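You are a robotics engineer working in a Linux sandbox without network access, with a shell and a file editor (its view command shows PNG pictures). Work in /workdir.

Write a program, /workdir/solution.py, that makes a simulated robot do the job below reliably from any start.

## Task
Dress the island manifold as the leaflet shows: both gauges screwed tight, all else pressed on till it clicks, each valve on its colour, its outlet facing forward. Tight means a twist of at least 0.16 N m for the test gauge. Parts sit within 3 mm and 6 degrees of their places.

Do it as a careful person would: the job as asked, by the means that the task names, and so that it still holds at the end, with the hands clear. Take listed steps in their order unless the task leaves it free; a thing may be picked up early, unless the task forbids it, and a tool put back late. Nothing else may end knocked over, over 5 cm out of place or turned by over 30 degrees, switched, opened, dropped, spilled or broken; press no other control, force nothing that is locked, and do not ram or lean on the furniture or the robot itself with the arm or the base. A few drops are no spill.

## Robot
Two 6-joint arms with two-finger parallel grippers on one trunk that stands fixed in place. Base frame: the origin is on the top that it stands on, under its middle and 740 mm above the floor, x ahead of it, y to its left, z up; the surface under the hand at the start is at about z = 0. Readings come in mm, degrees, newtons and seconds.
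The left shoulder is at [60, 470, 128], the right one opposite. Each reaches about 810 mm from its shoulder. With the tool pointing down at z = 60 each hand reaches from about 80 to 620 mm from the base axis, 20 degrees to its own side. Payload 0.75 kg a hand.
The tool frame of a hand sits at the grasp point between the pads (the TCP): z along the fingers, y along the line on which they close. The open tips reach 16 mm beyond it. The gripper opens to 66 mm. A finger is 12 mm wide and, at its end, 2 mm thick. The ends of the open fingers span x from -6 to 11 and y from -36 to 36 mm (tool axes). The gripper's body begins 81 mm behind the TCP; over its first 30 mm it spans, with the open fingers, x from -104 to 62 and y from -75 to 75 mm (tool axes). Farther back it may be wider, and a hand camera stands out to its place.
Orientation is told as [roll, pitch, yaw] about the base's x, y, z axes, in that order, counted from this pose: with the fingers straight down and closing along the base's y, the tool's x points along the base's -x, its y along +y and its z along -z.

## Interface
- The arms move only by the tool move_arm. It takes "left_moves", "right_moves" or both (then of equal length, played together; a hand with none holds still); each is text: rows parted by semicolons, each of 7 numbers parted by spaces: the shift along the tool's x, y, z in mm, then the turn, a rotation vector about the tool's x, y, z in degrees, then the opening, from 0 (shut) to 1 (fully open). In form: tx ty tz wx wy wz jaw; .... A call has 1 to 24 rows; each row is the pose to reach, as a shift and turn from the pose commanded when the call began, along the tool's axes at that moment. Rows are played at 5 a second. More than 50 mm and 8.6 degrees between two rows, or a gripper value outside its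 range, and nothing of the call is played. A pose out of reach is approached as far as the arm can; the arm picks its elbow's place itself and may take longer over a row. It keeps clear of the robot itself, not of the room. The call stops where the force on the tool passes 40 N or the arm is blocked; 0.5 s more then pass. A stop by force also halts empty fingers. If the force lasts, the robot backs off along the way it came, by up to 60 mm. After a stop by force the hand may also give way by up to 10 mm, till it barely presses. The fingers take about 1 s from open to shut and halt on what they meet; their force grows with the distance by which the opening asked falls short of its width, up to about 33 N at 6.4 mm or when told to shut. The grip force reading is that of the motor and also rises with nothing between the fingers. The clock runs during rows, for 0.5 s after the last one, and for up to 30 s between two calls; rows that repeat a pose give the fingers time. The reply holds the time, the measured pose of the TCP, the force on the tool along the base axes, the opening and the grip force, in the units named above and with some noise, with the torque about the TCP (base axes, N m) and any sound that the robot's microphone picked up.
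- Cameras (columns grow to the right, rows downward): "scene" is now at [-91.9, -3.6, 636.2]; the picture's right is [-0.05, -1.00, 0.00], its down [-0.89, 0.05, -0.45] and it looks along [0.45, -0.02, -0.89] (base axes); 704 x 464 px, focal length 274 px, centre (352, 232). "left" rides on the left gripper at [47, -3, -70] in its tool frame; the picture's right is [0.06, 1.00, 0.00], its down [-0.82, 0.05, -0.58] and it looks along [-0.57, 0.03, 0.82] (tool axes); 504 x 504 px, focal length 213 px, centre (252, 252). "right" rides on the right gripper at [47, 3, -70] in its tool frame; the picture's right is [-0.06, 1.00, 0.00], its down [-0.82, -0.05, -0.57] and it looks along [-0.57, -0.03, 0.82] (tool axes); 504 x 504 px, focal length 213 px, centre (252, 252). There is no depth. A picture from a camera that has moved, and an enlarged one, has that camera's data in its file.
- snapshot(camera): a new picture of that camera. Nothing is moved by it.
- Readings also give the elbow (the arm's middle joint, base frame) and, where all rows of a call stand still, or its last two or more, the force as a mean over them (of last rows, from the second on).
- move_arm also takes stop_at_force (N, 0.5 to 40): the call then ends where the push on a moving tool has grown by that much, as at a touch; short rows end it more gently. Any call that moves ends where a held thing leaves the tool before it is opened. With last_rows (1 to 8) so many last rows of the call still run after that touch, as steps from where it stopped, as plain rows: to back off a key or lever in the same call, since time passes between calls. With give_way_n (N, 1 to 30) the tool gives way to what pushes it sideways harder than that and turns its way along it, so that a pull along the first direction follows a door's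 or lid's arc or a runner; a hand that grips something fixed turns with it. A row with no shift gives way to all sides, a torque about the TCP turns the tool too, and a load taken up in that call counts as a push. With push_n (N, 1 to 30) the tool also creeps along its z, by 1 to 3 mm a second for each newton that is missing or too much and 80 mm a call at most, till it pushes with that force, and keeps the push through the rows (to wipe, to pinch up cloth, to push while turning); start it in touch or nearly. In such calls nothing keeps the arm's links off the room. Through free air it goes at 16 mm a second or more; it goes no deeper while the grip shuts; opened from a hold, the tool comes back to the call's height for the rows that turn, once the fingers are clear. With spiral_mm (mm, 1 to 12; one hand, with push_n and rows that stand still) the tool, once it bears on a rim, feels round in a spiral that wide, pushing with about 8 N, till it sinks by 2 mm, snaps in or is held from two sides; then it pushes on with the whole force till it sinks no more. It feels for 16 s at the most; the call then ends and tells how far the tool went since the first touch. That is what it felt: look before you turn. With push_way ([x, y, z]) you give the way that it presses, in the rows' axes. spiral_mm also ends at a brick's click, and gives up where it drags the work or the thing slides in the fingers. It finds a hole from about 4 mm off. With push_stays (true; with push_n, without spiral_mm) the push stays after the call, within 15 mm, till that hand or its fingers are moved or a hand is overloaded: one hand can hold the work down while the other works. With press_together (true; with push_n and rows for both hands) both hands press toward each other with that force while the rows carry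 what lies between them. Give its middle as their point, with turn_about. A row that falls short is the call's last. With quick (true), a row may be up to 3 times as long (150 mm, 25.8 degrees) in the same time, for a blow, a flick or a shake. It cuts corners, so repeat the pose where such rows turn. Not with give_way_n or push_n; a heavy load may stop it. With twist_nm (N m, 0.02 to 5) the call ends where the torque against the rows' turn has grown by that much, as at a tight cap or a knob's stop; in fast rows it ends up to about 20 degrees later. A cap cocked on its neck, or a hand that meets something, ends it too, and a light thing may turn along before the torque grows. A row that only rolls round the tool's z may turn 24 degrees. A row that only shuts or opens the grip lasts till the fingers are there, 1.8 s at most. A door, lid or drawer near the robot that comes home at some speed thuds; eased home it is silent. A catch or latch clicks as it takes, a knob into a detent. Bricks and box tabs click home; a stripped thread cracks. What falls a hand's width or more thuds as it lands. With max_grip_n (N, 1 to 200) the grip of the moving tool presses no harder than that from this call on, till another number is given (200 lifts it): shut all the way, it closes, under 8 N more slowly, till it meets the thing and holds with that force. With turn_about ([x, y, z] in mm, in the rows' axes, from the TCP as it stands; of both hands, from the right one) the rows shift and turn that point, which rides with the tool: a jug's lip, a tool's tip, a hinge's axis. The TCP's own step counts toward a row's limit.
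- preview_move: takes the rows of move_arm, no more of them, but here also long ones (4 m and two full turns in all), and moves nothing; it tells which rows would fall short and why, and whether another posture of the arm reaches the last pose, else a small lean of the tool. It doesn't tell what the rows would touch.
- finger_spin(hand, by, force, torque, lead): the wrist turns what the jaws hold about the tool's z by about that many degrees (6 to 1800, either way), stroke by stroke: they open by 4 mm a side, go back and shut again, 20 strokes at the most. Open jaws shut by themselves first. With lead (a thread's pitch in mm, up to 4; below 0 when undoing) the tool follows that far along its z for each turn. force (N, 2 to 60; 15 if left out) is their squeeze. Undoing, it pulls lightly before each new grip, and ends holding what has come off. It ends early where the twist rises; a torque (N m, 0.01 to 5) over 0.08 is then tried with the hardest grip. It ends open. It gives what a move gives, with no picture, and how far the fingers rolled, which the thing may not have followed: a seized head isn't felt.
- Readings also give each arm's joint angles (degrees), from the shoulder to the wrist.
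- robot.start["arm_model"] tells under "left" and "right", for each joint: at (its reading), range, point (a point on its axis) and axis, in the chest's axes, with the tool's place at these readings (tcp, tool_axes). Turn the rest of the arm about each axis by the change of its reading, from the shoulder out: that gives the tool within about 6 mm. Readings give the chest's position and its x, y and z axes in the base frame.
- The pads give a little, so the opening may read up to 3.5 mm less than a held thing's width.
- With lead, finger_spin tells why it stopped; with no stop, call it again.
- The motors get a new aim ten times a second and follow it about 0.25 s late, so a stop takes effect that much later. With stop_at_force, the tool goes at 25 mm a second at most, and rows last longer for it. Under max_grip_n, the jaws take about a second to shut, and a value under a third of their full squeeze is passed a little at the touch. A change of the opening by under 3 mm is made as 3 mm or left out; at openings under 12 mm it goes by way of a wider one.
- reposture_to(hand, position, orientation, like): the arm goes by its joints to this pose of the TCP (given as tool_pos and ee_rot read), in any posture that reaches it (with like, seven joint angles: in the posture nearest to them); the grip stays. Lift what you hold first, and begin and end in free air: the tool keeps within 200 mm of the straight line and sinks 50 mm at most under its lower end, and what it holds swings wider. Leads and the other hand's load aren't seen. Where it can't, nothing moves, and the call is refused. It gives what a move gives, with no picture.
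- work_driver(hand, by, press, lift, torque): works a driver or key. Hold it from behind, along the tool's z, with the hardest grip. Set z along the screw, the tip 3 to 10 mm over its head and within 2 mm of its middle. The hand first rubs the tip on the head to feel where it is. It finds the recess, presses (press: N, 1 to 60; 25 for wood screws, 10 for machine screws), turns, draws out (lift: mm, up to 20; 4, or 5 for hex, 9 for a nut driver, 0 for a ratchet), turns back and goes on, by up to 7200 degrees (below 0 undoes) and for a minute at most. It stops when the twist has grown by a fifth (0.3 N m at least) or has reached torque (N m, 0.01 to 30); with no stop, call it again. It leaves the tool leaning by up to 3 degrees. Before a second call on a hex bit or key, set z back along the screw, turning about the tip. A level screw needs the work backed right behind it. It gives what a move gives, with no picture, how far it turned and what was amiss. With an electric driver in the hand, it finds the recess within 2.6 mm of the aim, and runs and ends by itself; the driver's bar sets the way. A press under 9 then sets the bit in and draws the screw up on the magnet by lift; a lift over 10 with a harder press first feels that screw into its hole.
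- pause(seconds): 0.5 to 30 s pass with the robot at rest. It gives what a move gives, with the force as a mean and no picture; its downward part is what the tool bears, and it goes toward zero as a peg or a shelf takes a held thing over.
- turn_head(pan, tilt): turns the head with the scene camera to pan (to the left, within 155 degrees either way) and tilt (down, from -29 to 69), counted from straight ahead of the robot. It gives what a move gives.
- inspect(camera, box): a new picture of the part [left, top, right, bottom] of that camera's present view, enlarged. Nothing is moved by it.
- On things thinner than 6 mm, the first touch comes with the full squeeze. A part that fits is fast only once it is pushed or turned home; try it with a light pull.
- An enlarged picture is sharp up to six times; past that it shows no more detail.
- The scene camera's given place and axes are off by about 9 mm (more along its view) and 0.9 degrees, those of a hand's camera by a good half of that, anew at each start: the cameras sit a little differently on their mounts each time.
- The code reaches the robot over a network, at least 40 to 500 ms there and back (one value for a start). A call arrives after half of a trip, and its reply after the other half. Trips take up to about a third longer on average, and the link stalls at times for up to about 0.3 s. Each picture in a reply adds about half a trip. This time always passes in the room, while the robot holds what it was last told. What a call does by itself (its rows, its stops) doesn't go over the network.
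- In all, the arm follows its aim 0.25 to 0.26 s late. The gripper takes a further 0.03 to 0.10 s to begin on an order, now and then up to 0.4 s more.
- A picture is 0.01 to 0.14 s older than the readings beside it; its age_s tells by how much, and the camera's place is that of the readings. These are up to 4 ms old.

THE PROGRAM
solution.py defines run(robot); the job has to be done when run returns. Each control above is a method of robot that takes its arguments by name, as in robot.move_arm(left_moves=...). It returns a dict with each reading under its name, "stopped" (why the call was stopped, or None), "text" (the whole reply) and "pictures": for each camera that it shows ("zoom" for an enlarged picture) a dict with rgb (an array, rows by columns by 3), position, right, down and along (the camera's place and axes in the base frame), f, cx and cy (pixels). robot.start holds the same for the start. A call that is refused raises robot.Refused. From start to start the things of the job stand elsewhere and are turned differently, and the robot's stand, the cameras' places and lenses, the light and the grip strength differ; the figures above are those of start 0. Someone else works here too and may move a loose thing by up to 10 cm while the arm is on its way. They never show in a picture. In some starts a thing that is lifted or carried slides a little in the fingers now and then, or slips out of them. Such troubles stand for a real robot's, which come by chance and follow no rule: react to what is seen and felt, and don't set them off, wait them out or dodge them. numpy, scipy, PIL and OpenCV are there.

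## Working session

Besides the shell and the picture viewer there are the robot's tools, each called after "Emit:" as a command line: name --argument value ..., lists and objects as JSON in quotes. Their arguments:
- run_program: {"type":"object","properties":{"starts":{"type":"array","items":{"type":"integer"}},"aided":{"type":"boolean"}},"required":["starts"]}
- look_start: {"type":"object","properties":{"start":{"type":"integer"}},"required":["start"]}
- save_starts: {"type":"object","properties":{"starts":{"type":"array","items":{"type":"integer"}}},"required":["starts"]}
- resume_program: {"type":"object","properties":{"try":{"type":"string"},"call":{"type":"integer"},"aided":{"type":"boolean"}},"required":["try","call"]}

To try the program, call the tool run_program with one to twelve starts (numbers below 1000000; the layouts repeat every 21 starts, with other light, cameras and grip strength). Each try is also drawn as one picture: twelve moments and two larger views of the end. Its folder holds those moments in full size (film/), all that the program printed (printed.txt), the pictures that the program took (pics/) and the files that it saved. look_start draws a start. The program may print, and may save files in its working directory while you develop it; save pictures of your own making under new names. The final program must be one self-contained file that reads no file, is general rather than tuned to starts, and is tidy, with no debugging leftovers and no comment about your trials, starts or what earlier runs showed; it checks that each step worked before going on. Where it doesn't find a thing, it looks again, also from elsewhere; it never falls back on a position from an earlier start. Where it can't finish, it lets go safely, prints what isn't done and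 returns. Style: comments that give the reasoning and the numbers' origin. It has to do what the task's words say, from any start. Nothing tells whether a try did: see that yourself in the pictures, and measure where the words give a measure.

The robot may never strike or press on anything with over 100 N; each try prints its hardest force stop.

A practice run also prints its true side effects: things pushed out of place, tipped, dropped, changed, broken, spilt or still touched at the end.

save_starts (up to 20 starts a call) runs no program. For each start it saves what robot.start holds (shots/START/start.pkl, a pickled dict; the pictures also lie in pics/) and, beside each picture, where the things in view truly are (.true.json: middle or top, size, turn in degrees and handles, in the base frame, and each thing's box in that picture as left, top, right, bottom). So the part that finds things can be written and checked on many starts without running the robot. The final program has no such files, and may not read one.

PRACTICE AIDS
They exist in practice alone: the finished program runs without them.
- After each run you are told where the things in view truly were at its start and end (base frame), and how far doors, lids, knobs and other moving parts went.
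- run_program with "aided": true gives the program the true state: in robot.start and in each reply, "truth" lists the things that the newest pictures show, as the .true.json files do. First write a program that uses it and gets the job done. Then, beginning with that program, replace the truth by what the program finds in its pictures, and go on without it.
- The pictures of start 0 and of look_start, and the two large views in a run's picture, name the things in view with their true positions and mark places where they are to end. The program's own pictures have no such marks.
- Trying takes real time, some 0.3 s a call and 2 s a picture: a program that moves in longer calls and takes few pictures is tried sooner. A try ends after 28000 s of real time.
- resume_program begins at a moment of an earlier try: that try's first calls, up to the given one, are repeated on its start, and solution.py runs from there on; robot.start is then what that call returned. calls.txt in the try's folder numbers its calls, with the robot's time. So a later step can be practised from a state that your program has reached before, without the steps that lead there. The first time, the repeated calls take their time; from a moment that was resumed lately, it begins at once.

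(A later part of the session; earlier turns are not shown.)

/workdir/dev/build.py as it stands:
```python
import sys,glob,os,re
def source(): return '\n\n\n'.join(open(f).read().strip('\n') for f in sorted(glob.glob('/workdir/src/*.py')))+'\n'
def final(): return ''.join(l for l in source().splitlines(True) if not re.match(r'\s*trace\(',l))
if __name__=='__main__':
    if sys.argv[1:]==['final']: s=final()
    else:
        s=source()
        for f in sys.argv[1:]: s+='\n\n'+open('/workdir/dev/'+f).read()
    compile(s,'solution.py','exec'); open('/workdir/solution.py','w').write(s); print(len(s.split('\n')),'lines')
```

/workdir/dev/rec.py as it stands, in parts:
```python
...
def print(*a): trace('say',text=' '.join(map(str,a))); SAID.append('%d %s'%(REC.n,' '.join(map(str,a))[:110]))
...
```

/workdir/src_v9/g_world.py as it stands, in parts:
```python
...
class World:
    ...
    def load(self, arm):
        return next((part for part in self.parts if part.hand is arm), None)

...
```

```bash
cd /workdir; cd dev; python3 build.py rec.py; python3 -c "import ast;ast.parse(open('/workdir/solution.py').read())"; wc -l ../solution.py; cat rec.py
```

```text
2728 lines
2727 ../solution.py


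# ---- dev recorder
import pickle, time, traceback, sys, builtins
LOG=[]; TRACE=[]; SAID=[]
class Rec:
    def __init__(s,r): s.r=r; s.start=r.start; s.Refused=r.Refused; s.n=0; s.t=r.start['time']; s.np=0; s.w=None
    def __getattr__(s,name):
        def f(**k):
            r=getattr(s.r,name)(**k); s.n+=1; s.t=r.get('time',s.t)
            e={a:b for a,b in r.items() if a!='pictures'}
            e['pics']={c:{a:b for a,b in p.items() if a!='rgb'} for c,p in r.get('pictures',{}).items()}
            s.np+=len(e['pics']); fr=sys._getframe(1); st=[]
            while fr: st.append(fr.f_code.co_name); fr=fr.f_back
            e.update(n=s.n,name=name,args=k,tag='',stack=st[:st.index('run') if 'run' in st else 6][::-1]); LOG.append(e); return r
        return f
REC=None
def trace(tag,**k): TRACE.append(dict(tag=tag,n=REC.n,t=REC.t,cpu=time.process_time(),**k))
def print(*a): trace('say',text=' '.join(map(str,a))); SAID.append('%d %s'%(REC.n,' '.join(map(str,a))[:110]))
def state(w):
    nm=lambda a:a.name if a else None
    ph=[(k.name,p) for k,p in w.phantoms]
    return pickle.loads(pickle.dumps(dict(arms={a.name:{k:v for k,v in a.__dict__.items() if k!='robot'} for a in w.arms},
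        world={k:(ph if k=='phantoms' else [(a.name,t) for a,t in v] if k=='failed' else v) for k,v in w.__dict__.items() if k not in('robot','arms','parts','overview')},
        parts=[dict(p.__dict__,kind=p.kind.name,seat=SEATS.index(p.seat) if p.seat else None,hand=nm(p.hand)) for p in w.parts])))
def restore(robot,st):
    w=World.__new__(World); w.robot=robot; w.arms=[]; w.parts=[]
    for n,d in st['arms'].items():
        a=Arm.__new__(Arm); a.__dict__.update(d); a.robot=robot; w.arms.append(a)
        if 'sums' not in d: a.sums=np.eye(6,7); a.sums[3:,6]=-a.bias[:3,3]
    w.__dict__.update(st['world']); A={a.name:a for a in w.arms}; K={k.name:k for k in KINDS}
    w.phantoms=[(K[k],p) for k,p in getattr(w,'phantoms',[])]; w.lost=getattr(w,'lost',[])
    for d in st['parts']:
        p=Part(None,None); p.__dict__.update(d); p.kind=K[d['kind']]; p.seat=None if d['seat'] is None else SEATS[d['seat']]; p.hand=A.get(d['hand'])
        w.parts.append(p)
    w.failed=[(A[a],t) for a,t in getattr(w,'failed',[])]
    return w
_view=World.view
def _v(self,camera,picture,pose,screens):
    v=_view(self,camera,picture,pose,screens); v.n=REC.n; trace('view',camera=camera,pose=pose,state=state(self)); return v
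World.view=_v
_next=next_move
def next_move(world,seat): trace('move',seat=seat.name,state=state(world)); _next(world,seat)
def _wrap(name):
    f=globals()[name]
    def g(world,part,*a):
        trace('do',what=name,kind=part.kind.name,place=part.place,args=[dict(x._asdict(),arm=x.arm.name) if isinstance(x,Pick) else getattr(x,'name',x) for x in a]); return f(world,part,*a)
    globals()[name]=g
for _n in('take','hand_over','set_down','fit_part','press_on_top','turn_seated'): _wrap(_n)
_run=run
RESUME=None
def run(robot):
    global REC
    REC=Rec(robot); t0=time.time()
    try:
        if RESUME:
            import base64,zlib
            w=restore(REC,pickle.loads(zlib.decompress(base64.b64decode(RESUME)))); w.look_scene(); dress(w); wind_up(w)
        else: _run(REC)
    except Exception: print('CRASH'); SAID.append(traceback.format_exc()[-600:])
    finally:
        pickle.dump(LOG,open('log.pkl','wb')); pickle.dump(TRACE,open('trace.pkl','wb'))
        pickle.dump({k:(v if k!='pictures' else {c:{a:b for a,b in p.items() if a!='rgb'} for c,p in v.items()}) for k,v in robot.start.items()},open('start.pkl','wb'))
        builtins.print('\n'.join(SAID[-6:])); builtins.print('calls',REC.n,'pics',REC.np,'sim %.0f'%REC.t,'cpu %.0f'%time.process_time(),'real %.0f'%(time.time()-t0))
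```

Emit:
run_program --starts '[122,125,126,127,128,129,130,131,132,133,134,135]'

```text
start 122: the program ran to its end; ended at 2121 s after 936 calls; force stops 0; side effects: none; picture: runs/050_start122/film.png
truly, at the start (base frame, mm): red banded valve middle [512.0, 302.0, 12.0], turned -142.0 degrees; red handwheel middle [74.0, -266.0, 10.0], turned -17.0 degrees; yellow banded valve middle [225.0, 446.0, 12.0], turned -158.0 degrees; red handwheel middle [207.0, -81.0, 10.0], turned -50.0 degrees; blue banded valve middle [137.0, 157.0, 12.0], turned 122.0 degrees; green banded valve middle [162.0, 335.0, 12.0], turned -163.0 degrees; blue handwheel middle [151.0, -326.0, 10.0], turned 51.0 degrees; white banded valve middle [481.0, 428.0, 12.0], turned 9.0 degrees; blue handwheel middle [285.0, -432.0, 10.0], turned 74.0 degrees; test gauge middle [396.0, -263.0, 25.0], turned -87.0 degrees; water hammer arrester middle [300.0, 337.0, 13.0], turned -99.0 degrees; red supply pipe middle [405.0, 324.0, 61.0], turned -85.0 degrees; test gauge middle [437.0, -159.0, 25.0], turned 176.0 degrees; water hammer arrester middle [266.0, -211.0, 13.0], turned 12.0 degrees; blue supply pipe middle [410.0, 268.0, 61.0], turned -85.0 degrees; brass stop end middle [318.0, -368.0, 16.0], turned -137.0 degrees
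truly, at the end (base frame, mm): red banded valve middle [355.0, -25.0, 98.0], turned -90.0 degrees; red handwheel middle [362.0, -25.0, 128.0], turned 86.0 degrees; yellow banded valve middle [355.0, -85.0, 98.0], turned -90.0 degrees; red handwheel middle [362.0, -85.0, 128.0], turned -49.0 degrees; blue banded valve middle [271.0, -25.0, 98.0], turned -91.0 degrees; blue handwheel middle [278.0, -25.0, 128.0], turned -136.0 degrees; green banded valve middle [271.0, -85.0, 98.0], turned -89.0 degrees; blue handwheel middle [278.0, -145.0, 128.0], turned -179.0 degrees; white banded valve middle [271.0, -145.0, 98.0], turned -91.0 degrees; blue handwheel middle [278.0, -85.0, 128.0], turned -143.0 degrees; test gauge middle [278.0, 100.0, 91.0], turned -26.0 degrees; water hammer arrester middle [362.0, 35.0, 113.0], turned -45.0 degrees; red supply pipe middle [362.0, 160.0, 121.0], turned -107.0 degrees; test gauge middle [362.0, 100.0, 91.0], turned -113.0 degrees; water hammer arrester middle [278.0, 35.0, 113.0], turned 149.0 degrees; blue supply pipe middle [278.0, 160.0, 121.0], turned 119.0 degrees
936 The manifold is dressed.
calls 936 pics 282 sim 2083 cpu 312 real 2514

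start 125: the program ran to its end; ended at 1866 s after 970 calls; force stops 0; side effects: none; picture: runs/050_start125/film.png
truly, at the start (base frame, mm): red banded valve middle [329.0, 420.0, 12.0], turned -156.0 degrees; red handwheel middle [427.0, -442.0, 10.0], turned -69.0 degrees; yellow banded valve middle [195.0, -2.0, 12.0], turned 86.0 degrees; red handwheel middle [364.0, -305.0, 10.0], turned 127.0 degrees; blue banded valve middle [156.0, 177.0, 12.0], turned -156.0 degrees; blue handwheel middle [213.0, -451.0, 10.0], turned 34.0 degrees; green banded valve middle [102.0, 69.0, 12.0], turned -129.0 degrees; blue handwheel middle [362.0, -229.0, 10.0], turned -73.0 degrees; white banded valve middle [222.0, 423.0, 12.0], turned -129.0 degrees; blue handwheel middle [429.0, 72.0, 10.0], turned -34.0 degrees; test gauge middle [266.0, -266.0, 25.0], turned 20.0 degrees; water hammer arrester middle [-4.0, 228.0, 13.0], turned 112.0 degrees; red supply pipe middle [453.0, 377.0, 61.0], turned -100.0 degrees; test gauge middle [184.0, -149.0, 25.0], turned -174.0 degrees; water hammer arrester middle [116.0, -181.0, 13.0], turned 79.0 degrees; blue supply pipe middle [443.0, 322.0, 61.0], turned -100.0 degrees
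truly, at the end (base frame, mm): red banded valve middle [355.0, -25.0, 98.0], turned -90.0 degrees; red handwheel middle [362.0, -25.0, 128.0], turned -114.0 degrees; yellow banded valve middle [355.0, -85.0, 98.0], turned -91.0 degrees; red handwheel middle [362.0, -85.0, 128.0], turned -145.0 degrees; blue banded valve middle [271.0, -25.0, 98.0], turned -89.0 degrees; blue handwheel middle [278.0, -85.0, 128.0], turned -161.0 degrees; green banded valve middle [271.0, -85.0, 98.0], turned -91.0 degrees; blue handwheel middle [278.0, -25.0, 128.0], turned -102.0 degrees; white banded valve middle [271.0, -145.0, 98.0], turned -90.0 degrees; blue handwheel middle [278.0, -145.0, 128.0], turned 14.0 degrees; test gauge middle [278.0, 100.0, 91.0], turned 72.0 degrees; water hammer arrester middle [278.0, 35.0, 113.0], turned -46.0 degrees; red supply pipe middle [362.0, 160.0, 121.0], turned 81.0 degrees; test gauge middle [362.0, 100.0, 91.0], turned -178.0 degrees; water hammer arrester middle [362.0, 35.0, 113.0], turned 177.0 degrees; blue supply pipe middle [278.0, 160.0, 121.0], turned -98.0 degrees
970 The manifold is dressed.
calls 970 pics 298 sim 1838 cpu 362 real 2486

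start 126: the program ran to its end; ended at 1591 s after 905 calls; force stops 0; side effects: none; picture: runs/050_start126/film.png
truly, at the start (base frame, mm): red banded valve middle [196.0, 140.0, 12.0], turned 121.0 degrees; red handwheel middle [361.0, -358.0, 10.0], turned 97.0 degrees; yellow banded valve middle [199.0, 319.0, 12.0], turned 101.0 degrees; red handwheel middle [200.0, -311.0, 10.0], turned -168.0 degrees; blue banded valve middle [565.0, 450.0, 12.0], turned -124.0 degrees; blue handwheel middle [435.0, -336.0, 10.0], turned 113.0 degrees; green banded valve middle [335.0, 238.0, 12.0], turned -119.0 degrees; blue handwheel middle [235.0, -384.0, 10.0], turned 101.0 degrees; white banded valve middle [448.0, 152.0, 12.0], turned 79.0 degrees; blue handwheel middle [123.0, -93.0, 10.0], turned 165.0 degrees; test gauge middle [496.0, -447.0, 25.0], turned -107.0 degrees; water hammer arrester middle [275.0, 421.0, 13.0], turned 43.0 degrees; red supply pipe middle [507.0, 348.0, 61.0], turned -105.0 degrees; test gauge middle [301.0, -214.0, 25.0], turned -82.0 degrees; water hammer arrester middle [450.0, -202.0, 13.0], turned -105.0 degrees; blue supply pipe middle [493.0, 294.0, 61.0], turned -105.0 degrees
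truly, at the end (base frame, mm): red banded valve middle [355.0, -25.0, 98.0], turned -89.0 degrees; red handwheel middle [362.0, -25.0, 128.0], turned -130.0 degrees; yellow banded valve middle [355.0, -85.0, 98.0], turned -89.0 degrees; red handwheel middle [362.0, -85.0, 128.0], turned -108.0 degrees; blue banded valve middle [271.0, -25.0, 98.0], turned -89.0 degrees; blue handwheel middle [278.0, -25.0, 128.0], turned -111.0 degrees; green banded valve middle [271.0, -85.0, 98.0], turned -91.0 degrees; blue handwheel middle [278.0, -144.0, 128.0], turned -123.0 degrees; white banded valve middle [271.0, -145.0, 98.0], turned -89.0 degrees; blue handwheel middle [278.0, -85.0, 128.0], turned 43.0 degrees; test gauge middle [278.0, 100.0, 91.0], turned -46.0 degrees; water hammer arrester middle [362.0, 35.0, 113.0], turned 151.0 degrees; red supply pipe middle [362.0, 160.0, 121.0], turned -135.0 degrees; test gauge middle [362.0, 100.0, 91.0], turned 70.0 degrees; water hammer arrester middle [278.0, 35.0, 113.0], turned -164.0 degrees; blue supply pipe middle [278.0, 160.0, 121.0], turned -110.0 degrees
905 The manifold is dressed.
calls 905 pics 273 sim 1566 cpu 308 real 2197

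start 127: the program ran to its end; ended at 1779 s after 1008 calls; force stops 1, the hardest at 40 N; side effects: none; picture: runs/050_start127/film.png
truly, at the start (base frame, mm): red banded valve middle [492.0, 306.0, 12.0], turned 138.0 degrees; red handwheel middle [308.0, -407.0, 10.0], turned 106.0 degrees; yellow banded valve middle [109.0, 72.0, 12.0], turned -152.0 degrees; red handwheel middle [202.0, -132.0, 10.0], turned -115.0 degrees; blue banded valve middle [211.0, 272.0, 12.0], turned -1.0 degrees; blue handwheel middle [390.0, -431.0, 10.0], turned 19.0 degrees; green banded valve middle [484.0, 417.0, 12.0], turned 165.0 degrees; blue handwheel middle [133.0, -150.0, 10.0], turned 148.0 degrees; white banded valve middle [198.0, 149.0, 12.0], turned 0.0 degrees; blue handwheel middle [369.0, -250.0, 10.0], turned -172.0 degrees; test gauge middle [163.0, -358.0, 25.0], turned -107.0 degrees; water hammer arrester middle [465.0, 231.0, 12.0], turned -36.0 degrees; red supply pipe middle [376.0, 363.0, 61.0], turned -104.0 degrees; test gauge middle [454.0, -252.0, 25.0], turned -157.0 degrees; water hammer arrester middle [361.0, -346.0, 13.0], turned 178.0 degrees; blue supply pipe middle [362.0, 308.0, 61.0], turned -104.0 degrees
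truly, at the end (base frame, mm): red banded valve middle [355.0, -25.0, 98.0], turned -90.0 degrees; red handwheel middle [362.0, -25.0, 128.0], turned -101.0 degrees; yellow banded valve middle [355.0, -85.0, 98.0], turned -90.0 degrees; red handwheel middle [362.0, -85.0, 128.0], turned -25.0 degrees; blue banded valve middle [271.0, -25.0, 98.0], turned -90.0 degrees; blue handwheel middle [278.0, -85.0, 128.0], turned 162.0 degrees; green banded valve middle [271.0, -85.0, 98.0], turned -91.0 degrees; blue handwheel middle [279.0, -145.0, 128.0], turned 42.0 degrees; white banded valve middle [271.0, -145.0, 98.0], turned -89.0 degrees; blue handwheel middle [278.0, -25.0, 128.0], turned 22.0 degrees; test gauge middle [278.0, 100.0, 91.0], turned -145.0 degrees; water hammer arrester middle [278.0, 35.0, 113.0], turned -176.0 degrees; red supply pipe middle [362.0, 160.0, 121.0], turned 119.0 degrees; test gauge middle [362.0, 100.0, 91.0], turned 109.0 degrees; water hammer arrester middle [362.0, 35.0, 113.0], turned -73.0 degrees; blue supply pipe middle [278.0, 160.0, 121.0], turned -96.0 degrees
59 back gauge: the right arm was stopped: stopped in row 7 (right hand): the held thing left the tool; the comman
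79 back gauge: the left hand doesn't see the gauge in the other
1008 The manifold is dressed.
calls 1008 pics 310 sim 1750 cpu 337 real 2422

start 128: the program ran to its end; ended at 1780 s after 885 calls; force stops 0; side effects: none; picture: runs/050_start128/film.png
truly, at the start (base frame, mm): red banded valve middle [225.0, 304.0, 12.0], turned -106.0 degrees; red handwheel middle [65.0, -178.0, 10.0], turned 159.0 degrees; yellow banded valve middle [163.0, -41.0, 12.0], turned 48.0 degrees; red handwheel middle [557.0, -250.0, 10.0], turned -82.0 degrees; blue banded valve middle [395.0, 526.0, 12.0], turned 75.0 degrees; blue handwheel middle [138.0, -124.0, 10.0], turned 149.0 degrees; green banded valve middle [130.0, 219.0, 12.0], turned 92.0 degrees; blue handwheel middle [201.0, -269.0, 10.0], turned 14.0 degrees; white banded valve middle [198.0, 51.0, 12.0], turned -56.0 degrees; blue handwheel middle [304.0, -393.0, 10.0], turned -56.0 degrees; test gauge middle [335.0, -257.0, 25.0], turned 137.0 degrees; water hammer arrester middle [296.0, 229.0, 13.0], turned 176.0 degrees; red supply pipe middle [392.0, 340.0, 61.0], turned -89.0 degrees; test gauge middle [441.0, -451.0, 25.0], turned 130.0 degrees; water hammer arrester middle [216.0, -395.0, 13.0], turned 96.0 degrees; blue supply pipe middle [393.0, 284.0, 61.0], turned -89.0 degrees
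truly, at the end (base frame, mm): red banded valve middle [355.0, -25.0, 98.0], turned -90.0 degrees; red handwheel middle [362.0, -25.0, 128.0], turned 24.0 degrees; yellow banded valve middle [355.0, -85.0, 98.0], turned -90.0 degrees; red handwheel middle [362.0, -85.0, 128.0], turned -29.0 degrees; blue banded valve middle [271.0, -25.0, 98.0], turned -90.0 degrees; blue handwheel middle [278.0, -25.0, 128.0], turned -152.0 degrees; green banded valve middle [271.0, -85.0, 98.0], turned -91.0 degrees; blue handwheel middle [278.0, -145.0, 128.0], turned 126.0 degrees; white banded valve middle [271.0, -145.0, 98.0], turned -90.0 degrees; blue handwheel middle [278.0, -85.0, 128.0], turned 80.0 degrees; test gauge middle [362.0, 100.0, 91.0], turned 21.0 degrees; water hammer arrester middle [278.0, 35.0, 113.0], turned 148.0 degrees; red supply pipe middle [362.0, 160.0, 121.0], turned -103.0 degrees; test gauge middle [278.0, 100.0, 91.0], turned -135.0 degrees; water hammer arrester middle [362.0, 35.0, 113.0], turned -158.0 degrees; blue supply pipe middle [278.0, 160.0, 121.0], turned 116.0 degrees
885 The manifold is dressed.
calls 885 pics 274 sim 1751 cpu 324 real 2289

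start 129: the program ran to its end; ended at 1816 s after 971 calls; force stops 0; side effects: none; picture: runs/050_start129/film.png
truly, at the start (base frame, mm): red banded valve middle [418.0, 249.0, 12.0], turned 94.0 degrees; red handwheel middle [190.0, 103.0, 10.0], turned 92.0 degrees; yellow banded valve middle [507.0, 236.0, 12.0], turned 133.0 degrees; red handwheel middle [103.0, 49.0, 10.0], turned -103.0 degrees; blue banded valve middle [146.0, 273.0, 12.0], turned 97.0 degrees; blue handwheel middle [196.0, -73.0, 10.0], turned -144.0 degrees; green banded valve middle [203.0, 388.0, 12.0], turned -160.0 degrees; blue handwheel middle [108.0, -180.0, 10.0], turned 34.0 degrees; white banded valve middle [496.0, 491.0, 12.0], turned -133.0 degrees; blue handwheel middle [404.0, -305.0, 10.0], turned -39.0 degrees; test gauge middle [353.0, -479.0, 25.0], turned -99.0 degrees; water hammer arrester middle [327.0, 366.0, 13.0], turned -85.0 degrees; red supply pipe middle [415.0, 389.0, 61.0], turned -84.0 degrees; test gauge middle [362.0, -209.0, 25.0], turned 29.0 degrees; water hammer arrester middle [244.0, -267.0, 13.0], turned -24.0 degrees; blue supply pipe middle [420.0, 333.0, 61.0], turned -84.0 degrees
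truly, at the end (base frame, mm): red banded valve middle [355.0, -25.0, 98.0], turned -89.0 degrees; red handwheel middle [362.0, -25.0, 128.0], turned 77.0 degrees; yellow banded valve middle [355.0, -85.0, 98.0], turned -89.0 degrees; red handwheel middle [362.0, -85.0, 128.0], turned 39.0 degrees; blue banded valve middle [271.0, -25.0, 98.0], turned -91.0 degrees; blue handwheel middle [278.0, -145.0, 128.0], turned -25.0 degrees; green banded valve middle [271.0, -85.0, 98.0], turned -90.0 degrees; blue handwheel middle [278.0, -25.0, 128.0], turned 101.0 degrees; white banded valve middle [271.0, -145.0, 98.0], turned -90.0 degrees; blue handwheel middle [278.0, -85.0, 128.0], turned -166.0 degrees; test gauge middle [278.0, 100.0, 91.0], turned 146.0 degrees; water hammer arrester middle [278.0, 35.0, 113.0], turned 14.0 degrees; red supply pipe middle [362.0, 160.0, 121.0], turned -122.0 degrees; test gauge middle [362.0, 100.0, 91.0], turned -173.0 degrees; water hammer arrester middle [362.0, 35.0, 113.0], turned -81.0 degrees; blue supply pipe middle [278.0, 160.0, 121.0], turned 148.0 degrees
971 The manifold is dressed.
calls 971 pics 304 sim 1786 cpu 351 real 2447

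start 130: the program ran to its end; ended at 2229 s after 1015 calls; force stops 0; side effects: none; picture: runs/050_start130/film.png
truly, at the start (base frame, mm): red banded valve middle [101.0, 79.0, 12.0], turned 158.0 degrees; red handwheel middle [64.0, -68.0, 10.0], turned -171.0 degrees; yellow banded valve middle [196.0, 475.0, 12.0], turned -137.0 degrees; red handwheel middle [432.0, -6.0, 10.0], turned 155.0 degrees; blue banded valve middle [169.0, 11.0, 12.0], turned -177.0 degrees; blue handwheel middle [158.0, -94.0, 10.0], turned 104.0 degrees; green banded valve middle [293.0, 351.0, 12.0], turned -12.0 degrees; blue handwheel middle [100.0, -268.0, 10.0], turned 56.0 degrees; white banded valve middle [135.0, 250.0, 12.0], turned -81.0 degrees; blue handwheel middle [401.0, -255.0, 10.0], turned 144.0 degrees; test gauge middle [304.0, -242.0, 25.0], turned -175.0 degrees; water hammer arrester middle [450.0, 127.0, 13.0], turned -81.0 degrees; red supply pipe middle [446.0, 334.0, 61.0], turned -104.0 degrees; test gauge middle [320.0, -327.0, 25.0], turned 7.0 degrees; blue supply pipe middle [432.0, 280.0, 61.0], turned -104.0 degrees; brass stop end middle [461.0, -192.0, 16.0], turned 93.0 degrees
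truly, at the end (base frame, mm): red banded valve middle [355.0, -25.0, 98.0], turned -91.0 degrees; red handwheel middle [362.0, -25.0, 128.0], turned 122.0 degrees; yellow banded valve middle [354.0, -85.0, 98.0], turned -89.0 degrees; red handwheel middle [361.0, -84.0, 128.0], turned -155.0 degrees; blue banded valve middle [271.0, -25.0, 98.0], turned -89.0 degrees; blue handwheel middle [278.0, -85.0, 128.0], turned -119.0 degrees; green banded valve middle [271.0, -85.0, 98.0], turned -90.0 degrees; blue handwheel middle [278.0, -145.0, 128.0], turned -83.0 degrees; white banded valve middle [271.0, -145.0, 98.0], turned -89.0 degrees; blue handwheel middle [278.0, -25.0, 128.0], turned -155.0 degrees; test gauge middle [362.0, 100.0, 91.0], turned 68.0 degrees; water hammer arrester middle [362.0, 35.0, 113.0], turned 160.0 degrees; red supply pipe middle [362.0, 160.0, 121.0], turned -126.0 degrees; test gauge middle [278.0, 100.0, 91.0], turned -78.0 degrees; water hammer arrester middle [278.0, 35.0, 113.0], turned -74.0 degrees; blue supply pipe middle [278.0, 160.0, 121.0], turned 93.0 degrees
1015 The manifold is dressed.
calls 1015 pics 301 sim 2194 cpu 357 real 2687

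start 131: the program ran to its end; ended at 1859 s after 1012 calls; force stops 0; side effects: none; picture: runs/050_start131/film.png
truly, at the start (base frame, mm): red banded valve middle [326.0, 421.0, 12.0], turned 144.0 degrees; red handwheel middle [330.0, -271.0, 10.0], turned 33.0 degrees; yellow banded valve middle [176.0, 241.0, 12.0], turned 86.0 degrees; red handwheel middle [203.0, -133.0, 10.0], turned -136.0 degrees; blue banded valve middle [193.0, 464.0, 12.0], turned -71.0 degrees; blue handwheel middle [263.0, -266.0, 10.0], turned -101.0 degrees; green banded valve middle [80.0, 259.0, 12.0], turned -41.0 degrees; blue handwheel middle [432.0, -425.0, 10.0], turned 85.0 degrees; white banded valve middle [100.0, 85.0, 12.0], turned -106.0 degrees; blue handwheel middle [448.0, -212.0, 10.0], turned -108.0 degrees; test gauge middle [189.0, 51.0, 25.0], turned 93.0 degrees; water hammer arrester middle [522.0, 356.0, 13.0], turned -105.0 degrees; red supply pipe middle [408.0, 292.0, 61.0], turned -101.0 degrees; test gauge middle [246.0, -448.0, 25.0], turned 158.0 degrees; water hammer arrester middle [97.0, -335.0, 13.0], turned -24.0 degrees; blue supply pipe middle [397.0, 237.0, 61.0], turned -101.0 degrees
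truly, at the end (base frame, mm): red banded valve middle [355.0, -25.0, 98.0], turned -89.0 degrees; red handwheel middle [362.0, -25.0, 128.0], turned -44.0 degrees; yellow banded valve middle [355.0, -85.0, 98.0], turned -90.0 degrees; red handwheel middle [362.0, -85.0, 128.0], turned -47.0 degrees; blue banded valve middle [271.0, -25.0, 98.0], turned -90.0 degrees; blue handwheel middle [278.0, -85.0, 128.0], turned 100.0 degrees; green banded valve middle [271.0, -85.0, 98.0], turned -91.0 degrees; blue handwheel middle [278.0, -25.0, 128.0], turned -142.0 degrees; white banded valve middle [271.0, -145.0, 98.0], turned -91.0 degrees; blue handwheel middle [278.0, -145.0, 128.0], turned 34.0 degrees; test gauge middle [362.0, 100.0, 91.0], turned 40.0 degrees; water hammer arrester middle [362.0, 35.0, 113.0], turned -89.0 degrees; red supply pipe middle [362.0, 160.0, 121.0], turned -100.0 degrees; test gauge middle [278.0, 100.0, 91.0], turned 82.0 degrees; water hammer arrester middle [278.0, 35.0, 113.0], turned 120.0 degrees; blue supply pipe middle [278.0, 160.0, 121.0], turned 148.0 degrees
1012 The manifold is dressed.
calls 1012 pics 290 sim 1834 cpu 306 real 2413

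start 132: the program ran to its end; ended at 2007 s after 1035 calls; force stops 1, the hardest at 40 N; side effects: none; picture: runs/050_start132/film.png
truly, at the start (base frame, mm): red banded valve middle [194.0, 249.0, 12.0], turned 63.0 degrees; red handwheel middle [147.0, -316.0, 10.0], turned -160.0 degrees; yellow banded valve middle [220.0, 119.0, 32.0], turned 47.0 degrees; red handwheel middle [255.0, -398.0, 10.0], turned 9.0 degrees; blue banded valve middle [436.0, 122.0, 12.0], turned 116.0 degrees; blue handwheel middle [196.0, -178.0, 10.0], turned -27.0 degrees; green banded valve middle [535.0, 263.0, 12.0], turned -172.0 degrees; blue handwheel middle [183.0, -404.0, 10.0], turned 77.0 degrees; white banded valve middle [200.0, 359.0, 12.0], turned 169.0 degrees; blue handwheel middle [139.0, -104.0, 10.0], turned -135.0 degrees; test gauge middle [438.0, -45.0, 25.0], turned 162.0 degrees; water hammer arrester middle [298.0, 250.0, 13.0], turned -30.0 degrees; red supply pipe middle [422.0, 355.0, 61.0], turned -69.0 degrees; test gauge middle [471.0, -284.0, 25.0], turned -164.0 degrees; water hammer arrester middle [296.0, -267.0, 13.0], turned 52.0 degrees; blue supply pipe middle [442.0, 303.0, 61.0], turned -69.0 degrees
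truly, at the end (base frame, mm): red banded valve middle [355.0, -25.0, 98.0], turned -92.0 degrees; red handwheel middle [362.0, -85.0, 128.0], turned -20.0 degrees; yellow banded valve middle [355.0, -85.0, 98.0], turned -92.0 degrees; red handwheel middle [362.0, -25.0, 128.0], turned -175.0 degrees; blue banded valve middle [271.0, -25.0, 98.0], turned -89.0 degrees; blue handwheel middle [278.0, -85.0, 128.0], turned 15.0 degrees; green banded valve middle [271.0, -85.0, 98.0], turned -92.0 degrees; blue handwheel middle [278.0, -145.0, 128.0], turned -133.0 degrees; white banded valve middle [271.0, -145.0, 98.0], turned -90.0 degrees; blue handwheel middle [278.0, -25.0, 128.0], turned 118.0 degrees; test gauge middle [278.0, 100.0, 91.0], turned -168.0 degrees; water hammer arrester middle [278.0, 35.0, 113.0], turned -118.0 degrees; red supply pipe middle [362.0, 160.0, 121.0], turned -53.0 degrees; test gauge middle [362.0, 100.0, 91.0], turned 93.0 degrees; water hammer arrester middle [362.0, 35.0, 113.0], turned 134.0 degrees; blue supply pipe middle [278.0, 160.0, 121.0], turned -31.0 degrees
1035 The manifold is dressed.
calls 1035 pics 313 sim 1978 cpu 384 real 2609

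start 133: the program ran to its end; ended at 1789 s after 911 calls; force stops 0; side effects: none; picture: runs/050_start133/film.png
truly, at the start (base frame, mm): red banded valve middle [275.0, 244.0, 12.0], turned 60.0 degrees; red handwheel middle [407.0, -471.0, 10.0], turned 29.0 degrees; yellow banded valve middle [145.0, 67.0, 12.0], turned -95.0 degrees; red handwheel middle [487.0, -206.0, 10.0], turned -112.0 degrees; blue banded valve middle [38.0, 249.0, 12.0], turned -27.0 degrees; blue handwheel middle [308.0, -441.0, 10.0], turned 148.0 degrees; green banded valve middle [223.0, 505.0, 12.0], turned -110.0 degrees; blue handwheel middle [428.0, -186.0, 10.0], turned -9.0 degrees; white banded valve middle [558.0, 369.0, 12.0], turned 81.0 degrees; blue handwheel middle [390.0, -363.0, 10.0], turned -119.0 degrees; test gauge middle [78.0, -96.0, 25.0], turned 32.0 degrees; water hammer arrester middle [400.0, 153.0, 13.0], turned 132.0 degrees; red supply pipe middle [384.0, 306.0, 61.0], turned -70.0 degrees; test gauge middle [395.0, -90.0, 25.0], turned 62.0 degrees; water hammer arrester middle [334.0, -291.0, 13.0], turned -88.0 degrees; blue supply pipe middle [403.0, 253.0, 61.0], turned -70.0 degrees
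truly, at the end (base frame, mm): red banded valve middle [305.0, -25.0, 98.0], turned -89.0 degrees; red handwheel middle [312.0, -25.0, 128.0], turned -159.0 degrees; yellow banded valve middle [305.0, -85.0, 98.0], turned -90.0 degrees; red handwheel middle [312.0, -85.0, 128.0], turned -134.0 degrees; blue banded valve middle [221.0, -25.0, 98.0], turned -90.0 degrees; blue handwheel middle [228.0, -85.0, 128.0], turned -76.0 degrees; green banded valve middle [221.0, -85.0, 98.0], turned -90.0 degrees; blue handwheel middle [228.0, -144.0, 128.0], turned 76.0 degrees; white banded valve middle [221.0, -145.0, 98.0], turned -91.0 degrees; blue handwheel middle [228.0, -25.0, 128.0], turned -8.0 degrees; test gauge middle [312.0, 100.0, 91.0], turned 27.0 degrees; water hammer arrester middle [228.0, 35.0, 113.0], turned -123.0 degrees; red supply pipe middle [312.0, 160.0, 121.0], turned -107.0 degrees; test gauge middle [228.0, 100.0, 91.0], turned -55.0 degrees; water hammer arrester middle [312.0, 35.0, 113.0], turned -69.0 degrees; blue supply pipe middle [228.0, 160.0, 121.0], turned 133.0 degrees
911 The manifold is dressed.
calls 911 pics 277 sim 1760 cpu 321 real 2349

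start 134: the program ran to its end; ended at 1930 s after 1025 calls; force stops 0; side effects: none; picture: runs/050_start134/film.png
truly, at the start (base frame, mm): red banded valve middle [311.0, 238.0, 12.0], turned -123.0 degrees; red handwheel middle [115.0, -155.0, 10.0], turned 24.0 degrees; yellow banded valve middle [177.0, 201.0, 12.0], turned -148.0 degrees; red handwheel middle [443.0, -30.0, 10.0], turned -1.0 degrees; blue banded valve middle [238.0, 410.0, 12.0], turned 124.0 degrees; blue handwheel middle [461.0, -420.0, 10.0], turned 34.0 degrees; green banded valve middle [491.0, 431.0, 12.0], turned 77.0 degrees; blue handwheel middle [205.0, -513.0, 10.0], turned 90.0 degrees; white banded valve middle [454.0, 112.0, 12.0], turned -156.0 degrees; blue handwheel middle [276.0, -276.0, 10.0], turned 132.0 degrees; test gauge middle [355.0, -328.0, 25.0], turned -89.0 degrees; water hammer arrester middle [446.0, 217.0, 13.0], turned 69.0 degrees; red supply pipe middle [355.0, 375.0, 61.0], turned -117.0 degrees; test gauge middle [128.0, -236.0, 25.0], turned 178.0 degrees; water hammer arrester middle [449.0, -193.0, 13.0], turned -68.0 degrees; blue supply pipe middle [329.0, 326.0, 61.0], turned -117.0 degrees
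truly, at the end (base frame, mm): red banded valve middle [355.0, -25.0, 98.0], turned -91.0 degrees; red handwheel middle [362.0, -25.0, 128.0], turned 114.0 degrees; yellow banded valve middle [355.0, -85.0, 98.0], turned -90.0 degrees; red handwheel middle [362.0, -85.0, 128.0], turned -77.0 degrees; blue banded valve middle [271.0, -25.0, 98.0], turned -89.0 degrees; blue handwheel middle [278.0, -25.0, 128.0], turned 177.0 degrees; green banded valve middle [271.0, -85.0, 98.0], turned -91.0 degrees; blue handwheel middle [278.0, -145.0, 128.0], turned -67.0 degrees; white banded valve middle [271.0, -145.0, 98.0], turned -90.0 degrees; blue handwheel middle [278.0, -85.0, 128.0], turned -115.0 degrees; test gauge middle [278.0, 100.0, 91.0], turned 72.0 degrees; water hammer arrester middle [362.0, 35.0, 113.0], turned 177.0 degrees; red supply pipe middle [362.0, 160.0, 121.0], turned 79.0 degrees; test gauge middle [362.0, 100.0, 91.0], turned 119.0 degrees; water hammer arrester middle [278.0, 35.0, 113.0], turned -76.0 degrees; blue supply pipe middle [278.0, 160.0, 121.0], turned -81.0 degrees
1025 The manifold is dressed.
calls 1025 pics 306 sim 1898 cpu 364 real 2517

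start 135: the program ran to its end; ended at 1607 s after 925 calls; force stops 0; side effects: none; picture: runs/050_start135/film.png
truly, at the start (base frame, mm): red banded valve middle [370.0, 243.0, 12.0], turned 175.0 degrees; red handwheel middle [238.0, -362.0, 10.0], turned -110.0 degrees; yellow banded valve middle [297.0, 459.0, 12.0], turned -66.0 degrees; red handwheel middle [435.0, -193.0, 10.0], turned -143.0 degrees; blue banded valve middle [265.0, 375.0, 12.0], turned 62.0 degrees; blue handwheel middle [115.0, -229.0, 10.0], turned -39.0 degrees; green banded valve middle [120.0, 170.0, 12.0], turned -154.0 degrees; blue handwheel middle [346.0, -449.0, 10.0], turned -8.0 degrees; white banded valve middle [442.0, 81.0, 12.0], turned 108.0 degrees; blue handwheel middle [125.0, -40.0, 10.0], turned -159.0 degrees; test gauge middle [532.0, -375.0, 25.0], turned -91.0 degrees; water hammer arrester middle [164.0, 310.0, 13.0], turned 98.0 degrees; red supply pipe middle [405.0, 391.0, 61.0], turned -54.0 degrees; test gauge middle [301.0, -260.0, 25.0], turned 158.0 degrees; water hammer arrester middle [459.0, -288.0, 13.0], turned 168.0 degrees; blue supply pipe middle [438.0, 346.0, 61.0], turned -54.0 degrees
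truly, at the end (base frame, mm): red banded valve middle [355.0, -25.0, 98.0], turned -90.0 degrees; red handwheel middle [362.0, -25.0, 128.0], turned 56.0 degrees; yellow banded valve middle [355.0, -85.0, 98.0], turned -91.0 degrees; red handwheel middle [362.0, -85.0, 128.0], turned 15.0 degrees; blue banded valve middle [271.0, -25.0, 98.0], turned -90.0 degrees; blue handwheel middle [278.0, -85.0, 128.0], turned 35.0 degrees; green banded valve middle [271.0, -85.0, 98.0], turned -90.0 degrees; blue handwheel middle [278.0, -25.0, 128.0], turned 127.0 degrees; white banded valve middle [271.0, -145.0, 98.0], turned -90.0 degrees; blue handwheel middle [278.0, -145.0, 128.0], turned -143.0 degrees; test gauge middle [278.0, 100.0, 91.0], turned -33.0 degrees; water hammer arrester middle [278.0, 35.0, 113.0], turned 180.0 degrees; red supply pipe middle [362.0, 160.0, 121.0], turned -122.0 degrees; test gauge middle [362.0, 100.0, 91.0], turned 30.0 degrees; water hammer arrester middle [362.0, 35.0, 113.0], turned -71.0 degrees; blue supply pipe middle [278.0, 160.0, 121.0], turned 134.0 degrees
925 The manifold is dressed.
calls 925 pics 288 sim 1585 cpu 318 real 2233
```

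```bash
cd /workdir; export OMP_NUM_THREADS=1 OPENBLAS_NUM_THREADS=1; cat dev/capsheet.py; python3 dev/capsheet.py 050; cat dev/ana.py
```

```text
import sys,glob,json,re,os
import numpy as np
from PIL import Image, ImageDraw
run=sys.argv[1]
tiles=[]
for d in sorted(glob.glob(f'/workdir/runs/{run}_start*')):
    fs=sorted(glob.glob(d+'/pics/*_zoom.png'),key=lambda f:int(os.path.basename(f).split('_')[0]))
    # the final review: 7 seats (gauges, pipes, cap, arresters) + 5 wheels; cap is the 5th of these 12
    f=fs[-8]
    im=Image.open(f).convert('RGB'); im.thumbnail((400,400))
    ImageDraw.Draw(im).text((4,4),d.split('_')[-1]+' '+os.path.basename(f),fill=(255,255,0))
    tiles.append(im)
W=max(t.size[0] for t in tiles);H=max(t.size[1] for t in tiles)
S=Image.new('RGB',(4*W,((len(tiles)+3)//4)*H))
for i,t in enumerate(tiles): S.paste(t,((i%4)*W,(i//4)*H))
S.save('/tmp/caps.png'); print(S.size)
(1600, 792)
import sys,pickle,collections,glob,numpy as np
np.set_printoptions(suppress=True,precision=1,linewidth=190)
def A(x): return np.round(np.asarray(x,float),1).tolist()
def load(d):
    d=glob.glob('/workdir/runs/'+d)[0]
    return pickle.load(open(d+'/log.pkl','rb')),pickle.load(open(d+'/trace.pkl','rb'))
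def actions(d):
    L,T=load(d); ev=[t for t in T if t['tag'] in('do','say')]
    for a,b in zip(ev,ev[1:]+[T[-1]]):
        pics=sum(len(e['pics']) for e in L[a['n']:b['n']])
        if a['tag']=='say': print(a['n'],'SAY',a['text'][:150],'| calls',b['n']-a['n'],'pics',pics); continue
        p=[x for x in a['args'] if isinstance(x,dict)]
        print(a['n'],'%4.0f'%a['t'],a['what'],a['kind'],np.round(a['place']).astype(int).tolist(),(p[0]['arm'],round(float(p[0]['cost']))) if p else '','| calls',b['n']-a['n'],'pics',pics,'sim %.0f cpu %.0f'%(b['t']-a['t'],b['cpu']-a['cpu']))
def detail(d,n0,n1,skip=('view','move')):
    L,T=load(d)
    for t in T:
        if n0<=t['n']<=n1 and t['tag'] not in skip:
            o={}
            for k,v in t.items():
                if k in('tag','n','t','cpu','state','args'): continue
                if isinstance(v,np.ndarray): o[k]=A(v[:3,3]) if v.shape==(4,4) else A(v)
                elif isinstance(v,(float,np.floating)): o[k]=round(float(v),2)
                elif isinstance(v,tuple): o[k]=[round(float(x),2) for x in v]
                elif isinstance(v,np.integer): o[k]=int(v)
                else: o[k]=v
            print(t['n'],t['tag'],' '.join(f'{k}={v}' for k,v in o.items()))
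if __name__=='__main__':
    if len(sys.argv)==2: actions(sys.argv[1])
    else: detail(sys.argv[1],int(sys.argv[2]),int(sys.argv[3]))
```

```bash
cd /workdir/dev; python3 - <<'E'
import pickle,glob,os
for d in sorted(glob.glob('/workdir/runs/050_*')):
    L=pickle.load(open(d+'/log.pkl','rb'))
    for e in L:
        s=e.get('stopped')
        if s and ('40' in s or 'left the' in s or 'force' in s.lower()) and 'twist' not in s and e['args'].get('stop_at_force') is None:
            print(os.path.basename(d),e['n'],e['stack'],s[:200])
E
```

```text
050_start127 59 ['dress', 'work_through', 'fill', 'attempt', 'next_move', 'next_move', 'bring_on', 'put_aside', 'g', 'set_down', 'travel', 'follow', 'send'] stopped in row 7 (right hand): the held thing left the tool; the commanded pose is now the measured one
050_start127 823 ['dress', 'work_through', 'fill', 'attempt', 'next_move', 'next_move', 'bring_on', 'g', 'fit_part', 'drive_home', 'press', 'advance', 'send'] stopped in row 3 (right hand): the force on the tool passed its limit at 40 N (the readings are from after the stop); the commanded pose is now the measured one
050_start132 602 ['dress', 'work_through', 'fill', 'attempt', 'next_move', 'next_move', 'g', 'press_on_top', 'press', 'advance', 'send'] stopped in row 3 (right hand): the force on the tool passed its limit at 40 N (the readings are from after the stop); the commanded pose is now the measured one
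```

View /tmp/caps.png

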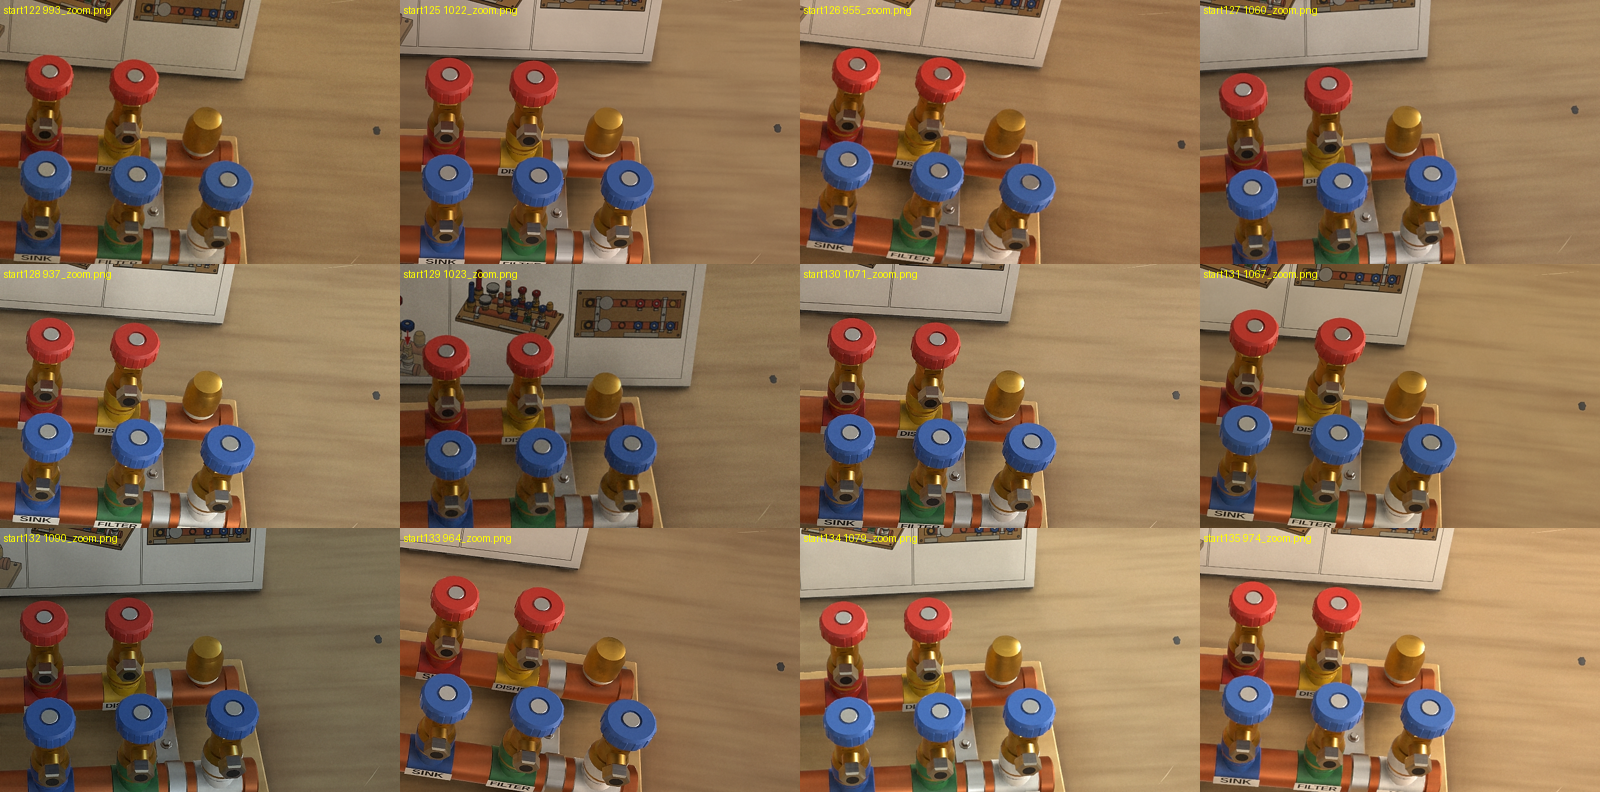

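```bash
cd /workdir/dev; python3 ana.py 050_start127 812 835; echo; python3 ana.py 050_start132 570 612; echo; cat t123.py | head -60
```

```text
814 head share=0.78 count=1547 pose=[318.9, 11.0, -0.2]
814 sight near=[0.74, 560.0] pose=[317.2, 12.2, -1.5] far_pose=[318.9, 11.0, -0.2]
814 held kind=red handwheel share=0.92 count=121 grip=[6.6, 0.8, 17.5] before=[6.7, 0.9, 17.3] tool=[361.6, -21.8, 142.3]
814 entered miss=[-0.8, -0.2, -4.4, -0.2, -0.0, -15.2] force=[2.3, 3.2, 4.0] push=0
815 press push=6 miss=[0.6, -0.5, 1.5] force=[-5.6, -7.5, 2.1] clicks=0 stopped=None
816 press push=10 miss=[0.4, 0.4, 1.2] force=[4.9, 4.7, 16.4] clicks=0 stopped=None
817 press push=14 miss=[0.4, 0.4, 1.1] force=[-1.3, -1.9, 14.6] clicks=0 stopped=None
818 press push=18 miss=[0.2, 0.3, 1.1] force=[1.5, 0.1, 16.4] clicks=0 stopped=None
819 press push=22 miss=[0.2, -0.4, 1.1] force=[-2.8, -3.4, 16.1] clicks=0 stopped=None
820 press push=26 miss=[0.1, -0.4, 1.0] force=[-2.8, -4.9, 21.0] clicks=0 stopped=None
821 press push=30 miss=[-0.0, -0.5, 0.9] force=[-4.2, -4.2, 21.5] clicks=0 stopped=None
822 press push=34 miss=[0.0, -0.2, -0.3] force=[7.4, 10.9, 32.0] clicks=1 stopped=None
823 press push=38 miss=[0.1, -0.3, -0.1] force=[-4.8, -7.8, -4.5] clicks=1 stopped=stopped in row 3 (right hand): the force on the tool passed its limit at 40 N (the readings are from after the stop); the commanded pose is now the measured one
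828 head share=0.77 count=1546 pose=[318.9, 11.0, -0.2]
828 sight near=[0.8, 737.0] pose=[317.4, 11.8, -0.5] far_pose=[318.9, 11.0, -0.2]
828 seated kind=red handwheel share=0.97 count=173 miss=[-0.4, -0.5, -0.4, -1.5, 0.8, -0.0] votes=1.47
828 do what=take kind=red handwheel place=[200.3, -130.9, 9.5]
832 other kind=blue handwheel ev=0.97 shows=920.4 place=[131.5, -148.8, 9.5]
832 locate kind=red handwheel ev=0.99 shows=901.81 share=0.87 count=95 pose=[200.4, -132.7, 0.0] before=[200.3, -130.9, 0.0]
834 settle count=0 miss=[-1.2, -0.2, -0.0] tolerance=1 trim=[0.1, 0.1, -0.3, 0.4, 0.5, -0.1] turn=[-0.0, -0.2, -0.1]
835 settle count=1 miss=[-0.0, -0.1, -0.7] tolerance=1 trim=[0.1, 0.1, -0.3, 0.2, 0.4, -0.1] turn=[-0.2, -0.2, 0.1]

570 press push=26 miss=[-0.8, 0.7, 3.0] force=[-2.2, 6.4, 16.3] clicks=0 stopped=None
571 press push=30 miss=[-0.4, 1.0, 2.5] force=[4.8, -8.0, 22.4] clicks=0 stopped=None
572 press push=34 miss=[-0.2, 0.8, 0.8] force=[-2.2, 6.8, 20.0] clicks=1 stopped=None
573 press push=38 miss=[0.0, 0.8, 0.6] force=[2.7, -3.2, 26.7] clicks=1 stopped=None
578 head share=0.83 count=490 pose=[326.9, 4.6, -0.4]
578 sight near=[0.86, 388.0] pose=[326.4, 6.2, -0.8] far_pose=[326.9, 4.6, -0.4]
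578 seated kind=yellow valve share=0.56 count=62 miss=[0.8, -0.6, 2.7, 0.4, 1.0, 1.2] votes=0.87
578 do what=press_on_top kind=yellow valve place=[366.9, -91.1, 100.5]
584 head share=0.86 count=1284 pose=[327.5, 4.4, -1.3]
584 sight near=[0.78, 981.0] pose=[326.4, 4.7, -0.5] far_pose=[327.5, 4.4, -1.3]
584 seated kind=yellow valve share=0.77 count=235 miss=[-0.0, 0.3, 0.3, 0.5, 1.3, -1.9] votes=1.25
586 settle count=0 miss=[-1.3, 0.5, -0.5] tolerance=0.7 trim=[0.1, 0.3, -0.2, -0.0, 0.4, 0.1] turn=[-0.1, 0.2, 0.0]
587 settle count=1 miss=[0.8, -0.1, -0.2] tolerance=0.7 trim=[-0.0, 0.3, -0.1, -0.1, 0.3, 0.0] turn=[0.1, 0.1, -0.1]
588 settle count=2 miss=[-0.3, -0.3, -2.5] tolerance=0.7 trim=[0.0, 0.2, -0.0, -0.0, 0.2, 0.1] turn=[0.0, 0.2, -0.1]
589 settle count=3 miss=[-0.3, -0.7, -1.1] tolerance=0.7 trim=[0.0, 0.1, -0.2, -0.0, 0.3, 0.1] turn=[0.0, 0.3, 0.0]
591 press push=6 miss=[-0.0, 0.8, 0.8] force=[-0.2, -0.3, 7.6] clicks=0 stopped=None
592 press push=10 miss=[-0.0, 0.6, 0.7] force=[2.0, 1.6, 13.0] clicks=0 stopped=None
593 press push=14 miss=[-0.0, 0.3, 0.6] force=[-0.2, -0.9, 14.3] clicks=0 stopped=None
594 press push=18 miss=[0.1, 0.2, 0.4] force=[2.9, 2.7, 18.1] clicks=0 stopped=None
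595 press push=22 miss=[0.2, 0.1, 0.4] force=[1.7, 1.9, 19.3] clicks=0 stopped=None
596 press push=26 miss=[0.2, -0.0, 0.4] force=[2.8, 2.2, 21.7] clicks=0 stopped=None
597 press push=30 miss=[0.3, -0.0, 0.4] force=[0.3, 1.1, 22.8] clicks=0 stopped=None
598 press push=34 miss=[0.3, -0.0, 0.3] force=[3.5, 3.5, 29.2] clicks=0 stopped=None
599 press push=38 miss=[0.3, -0.0, 0.3] force=[2.8, 2.3, 30.8] clicks=0 stopped=None
600 press push=42 miss=[0.3, -0.0, 0.3] force=[-2.3, -3.7, 27.5] clicks=0 stopped=None
601 press push=46 miss=[0.3, -0.0, 0.3] force=[4.9, 5.9, 36.6] clicks=0 stopped=None
602 press push=50 miss=[0.2, -0.2, 0.6] force=[-2.8, -2.4, 1.2] clicks=0 stopped=stopped in row 3 (right hand): the force on the tool passed its limit at 40 N (the readings are from after the stop); the commanded pose is now the measured one
606 head share=0.86 count=1285 pose=[327.5, 4.4, -1.3]
606 sight near=[0.78, 960.0] pose=[326.4, 4.6, -0.2] far_pose=[327.5, 4.4, -1.3]
606 seated kind=yellow valve share=0.73 count=222 miss=[0.1, 0.2, 0.2, -0.3, 0.5, -1.8] votes=1.12
606 do what=take kind=blue valve place=[139.7, 50.8, 12.5]
612 other kind=blue handwheel ev=0.93 shows=827.43 place=[143.2, -106.5, 9.5]
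612 other kind=blue handwheel ev=0.0 shows=0.0 place=[199.0, -181.7, 9.5]
612 locate kind=blue valve ev=0.76 shows=1643.18 share=0.84 count=225 pose=[130.0, 20.9, 14.1] before=[131.6, 20.0, 14.1]

import ana,glob,os,numpy as np
np.set_printoptions(suppress=True,precision=1,linewidth=170)
rows=[]
for d in sorted(glob.glob('/workdir/runs/035_start*')+glob.glob('/workdir/runs/040_start*')+glob.glob('/workdir/runs/034_start*')):
    L,T=ana.load(os.path.basename(d))
    cur=None
    for t in T:
        if t['tag']=='do':
            cur=dict(run=os.path.basename(d),n=t['n'],kind=t['kind'],ev=[]) if t['what']=='fit_part' else None
            if cur: rows.append(cur)
        elif cur and t['tag'] in('hover','entered','press','seated'): cur['ev'].append(t)
import pickle; pickle.dump(rows,open('/tmp/fits.pkl','wb'))
for name in('handwheel','valve','arrester','cap','pipe'):
    R=[r for r in rows if name in r['kind']]
    E=np.array([[*e['miss'][:3],e['push']] for r in R for e in r['ev'] if e['tag']=='entered'])
    S=np.array([e['miss'] for r in R for e in r['ev'] if e['tag']=='seated'])
    noclick=[(r['run'],r['n']) for r in R if any(e['tag']=='press' for e in r['ev']) and [e for e in r['ev'] if e['tag']=='press'][-1]['clicks']<1]
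    print(name,len(R),'entered z pct',np.percentile(E[:,2],[0,5,50,95,98,100]),'lat',np.percentile(np.hypot(E[:,0],E[:,1]),[50,90,98,100]),'push4',(E[:,3]>0).sum())
    print('   seated lat',np.percentile(np.hypot(S[:,0],S[:,1]),[50,90,98,100]),'z',np.percentile(S[:,2],[0,5,50,95,100]),'noclick',noclick)
```

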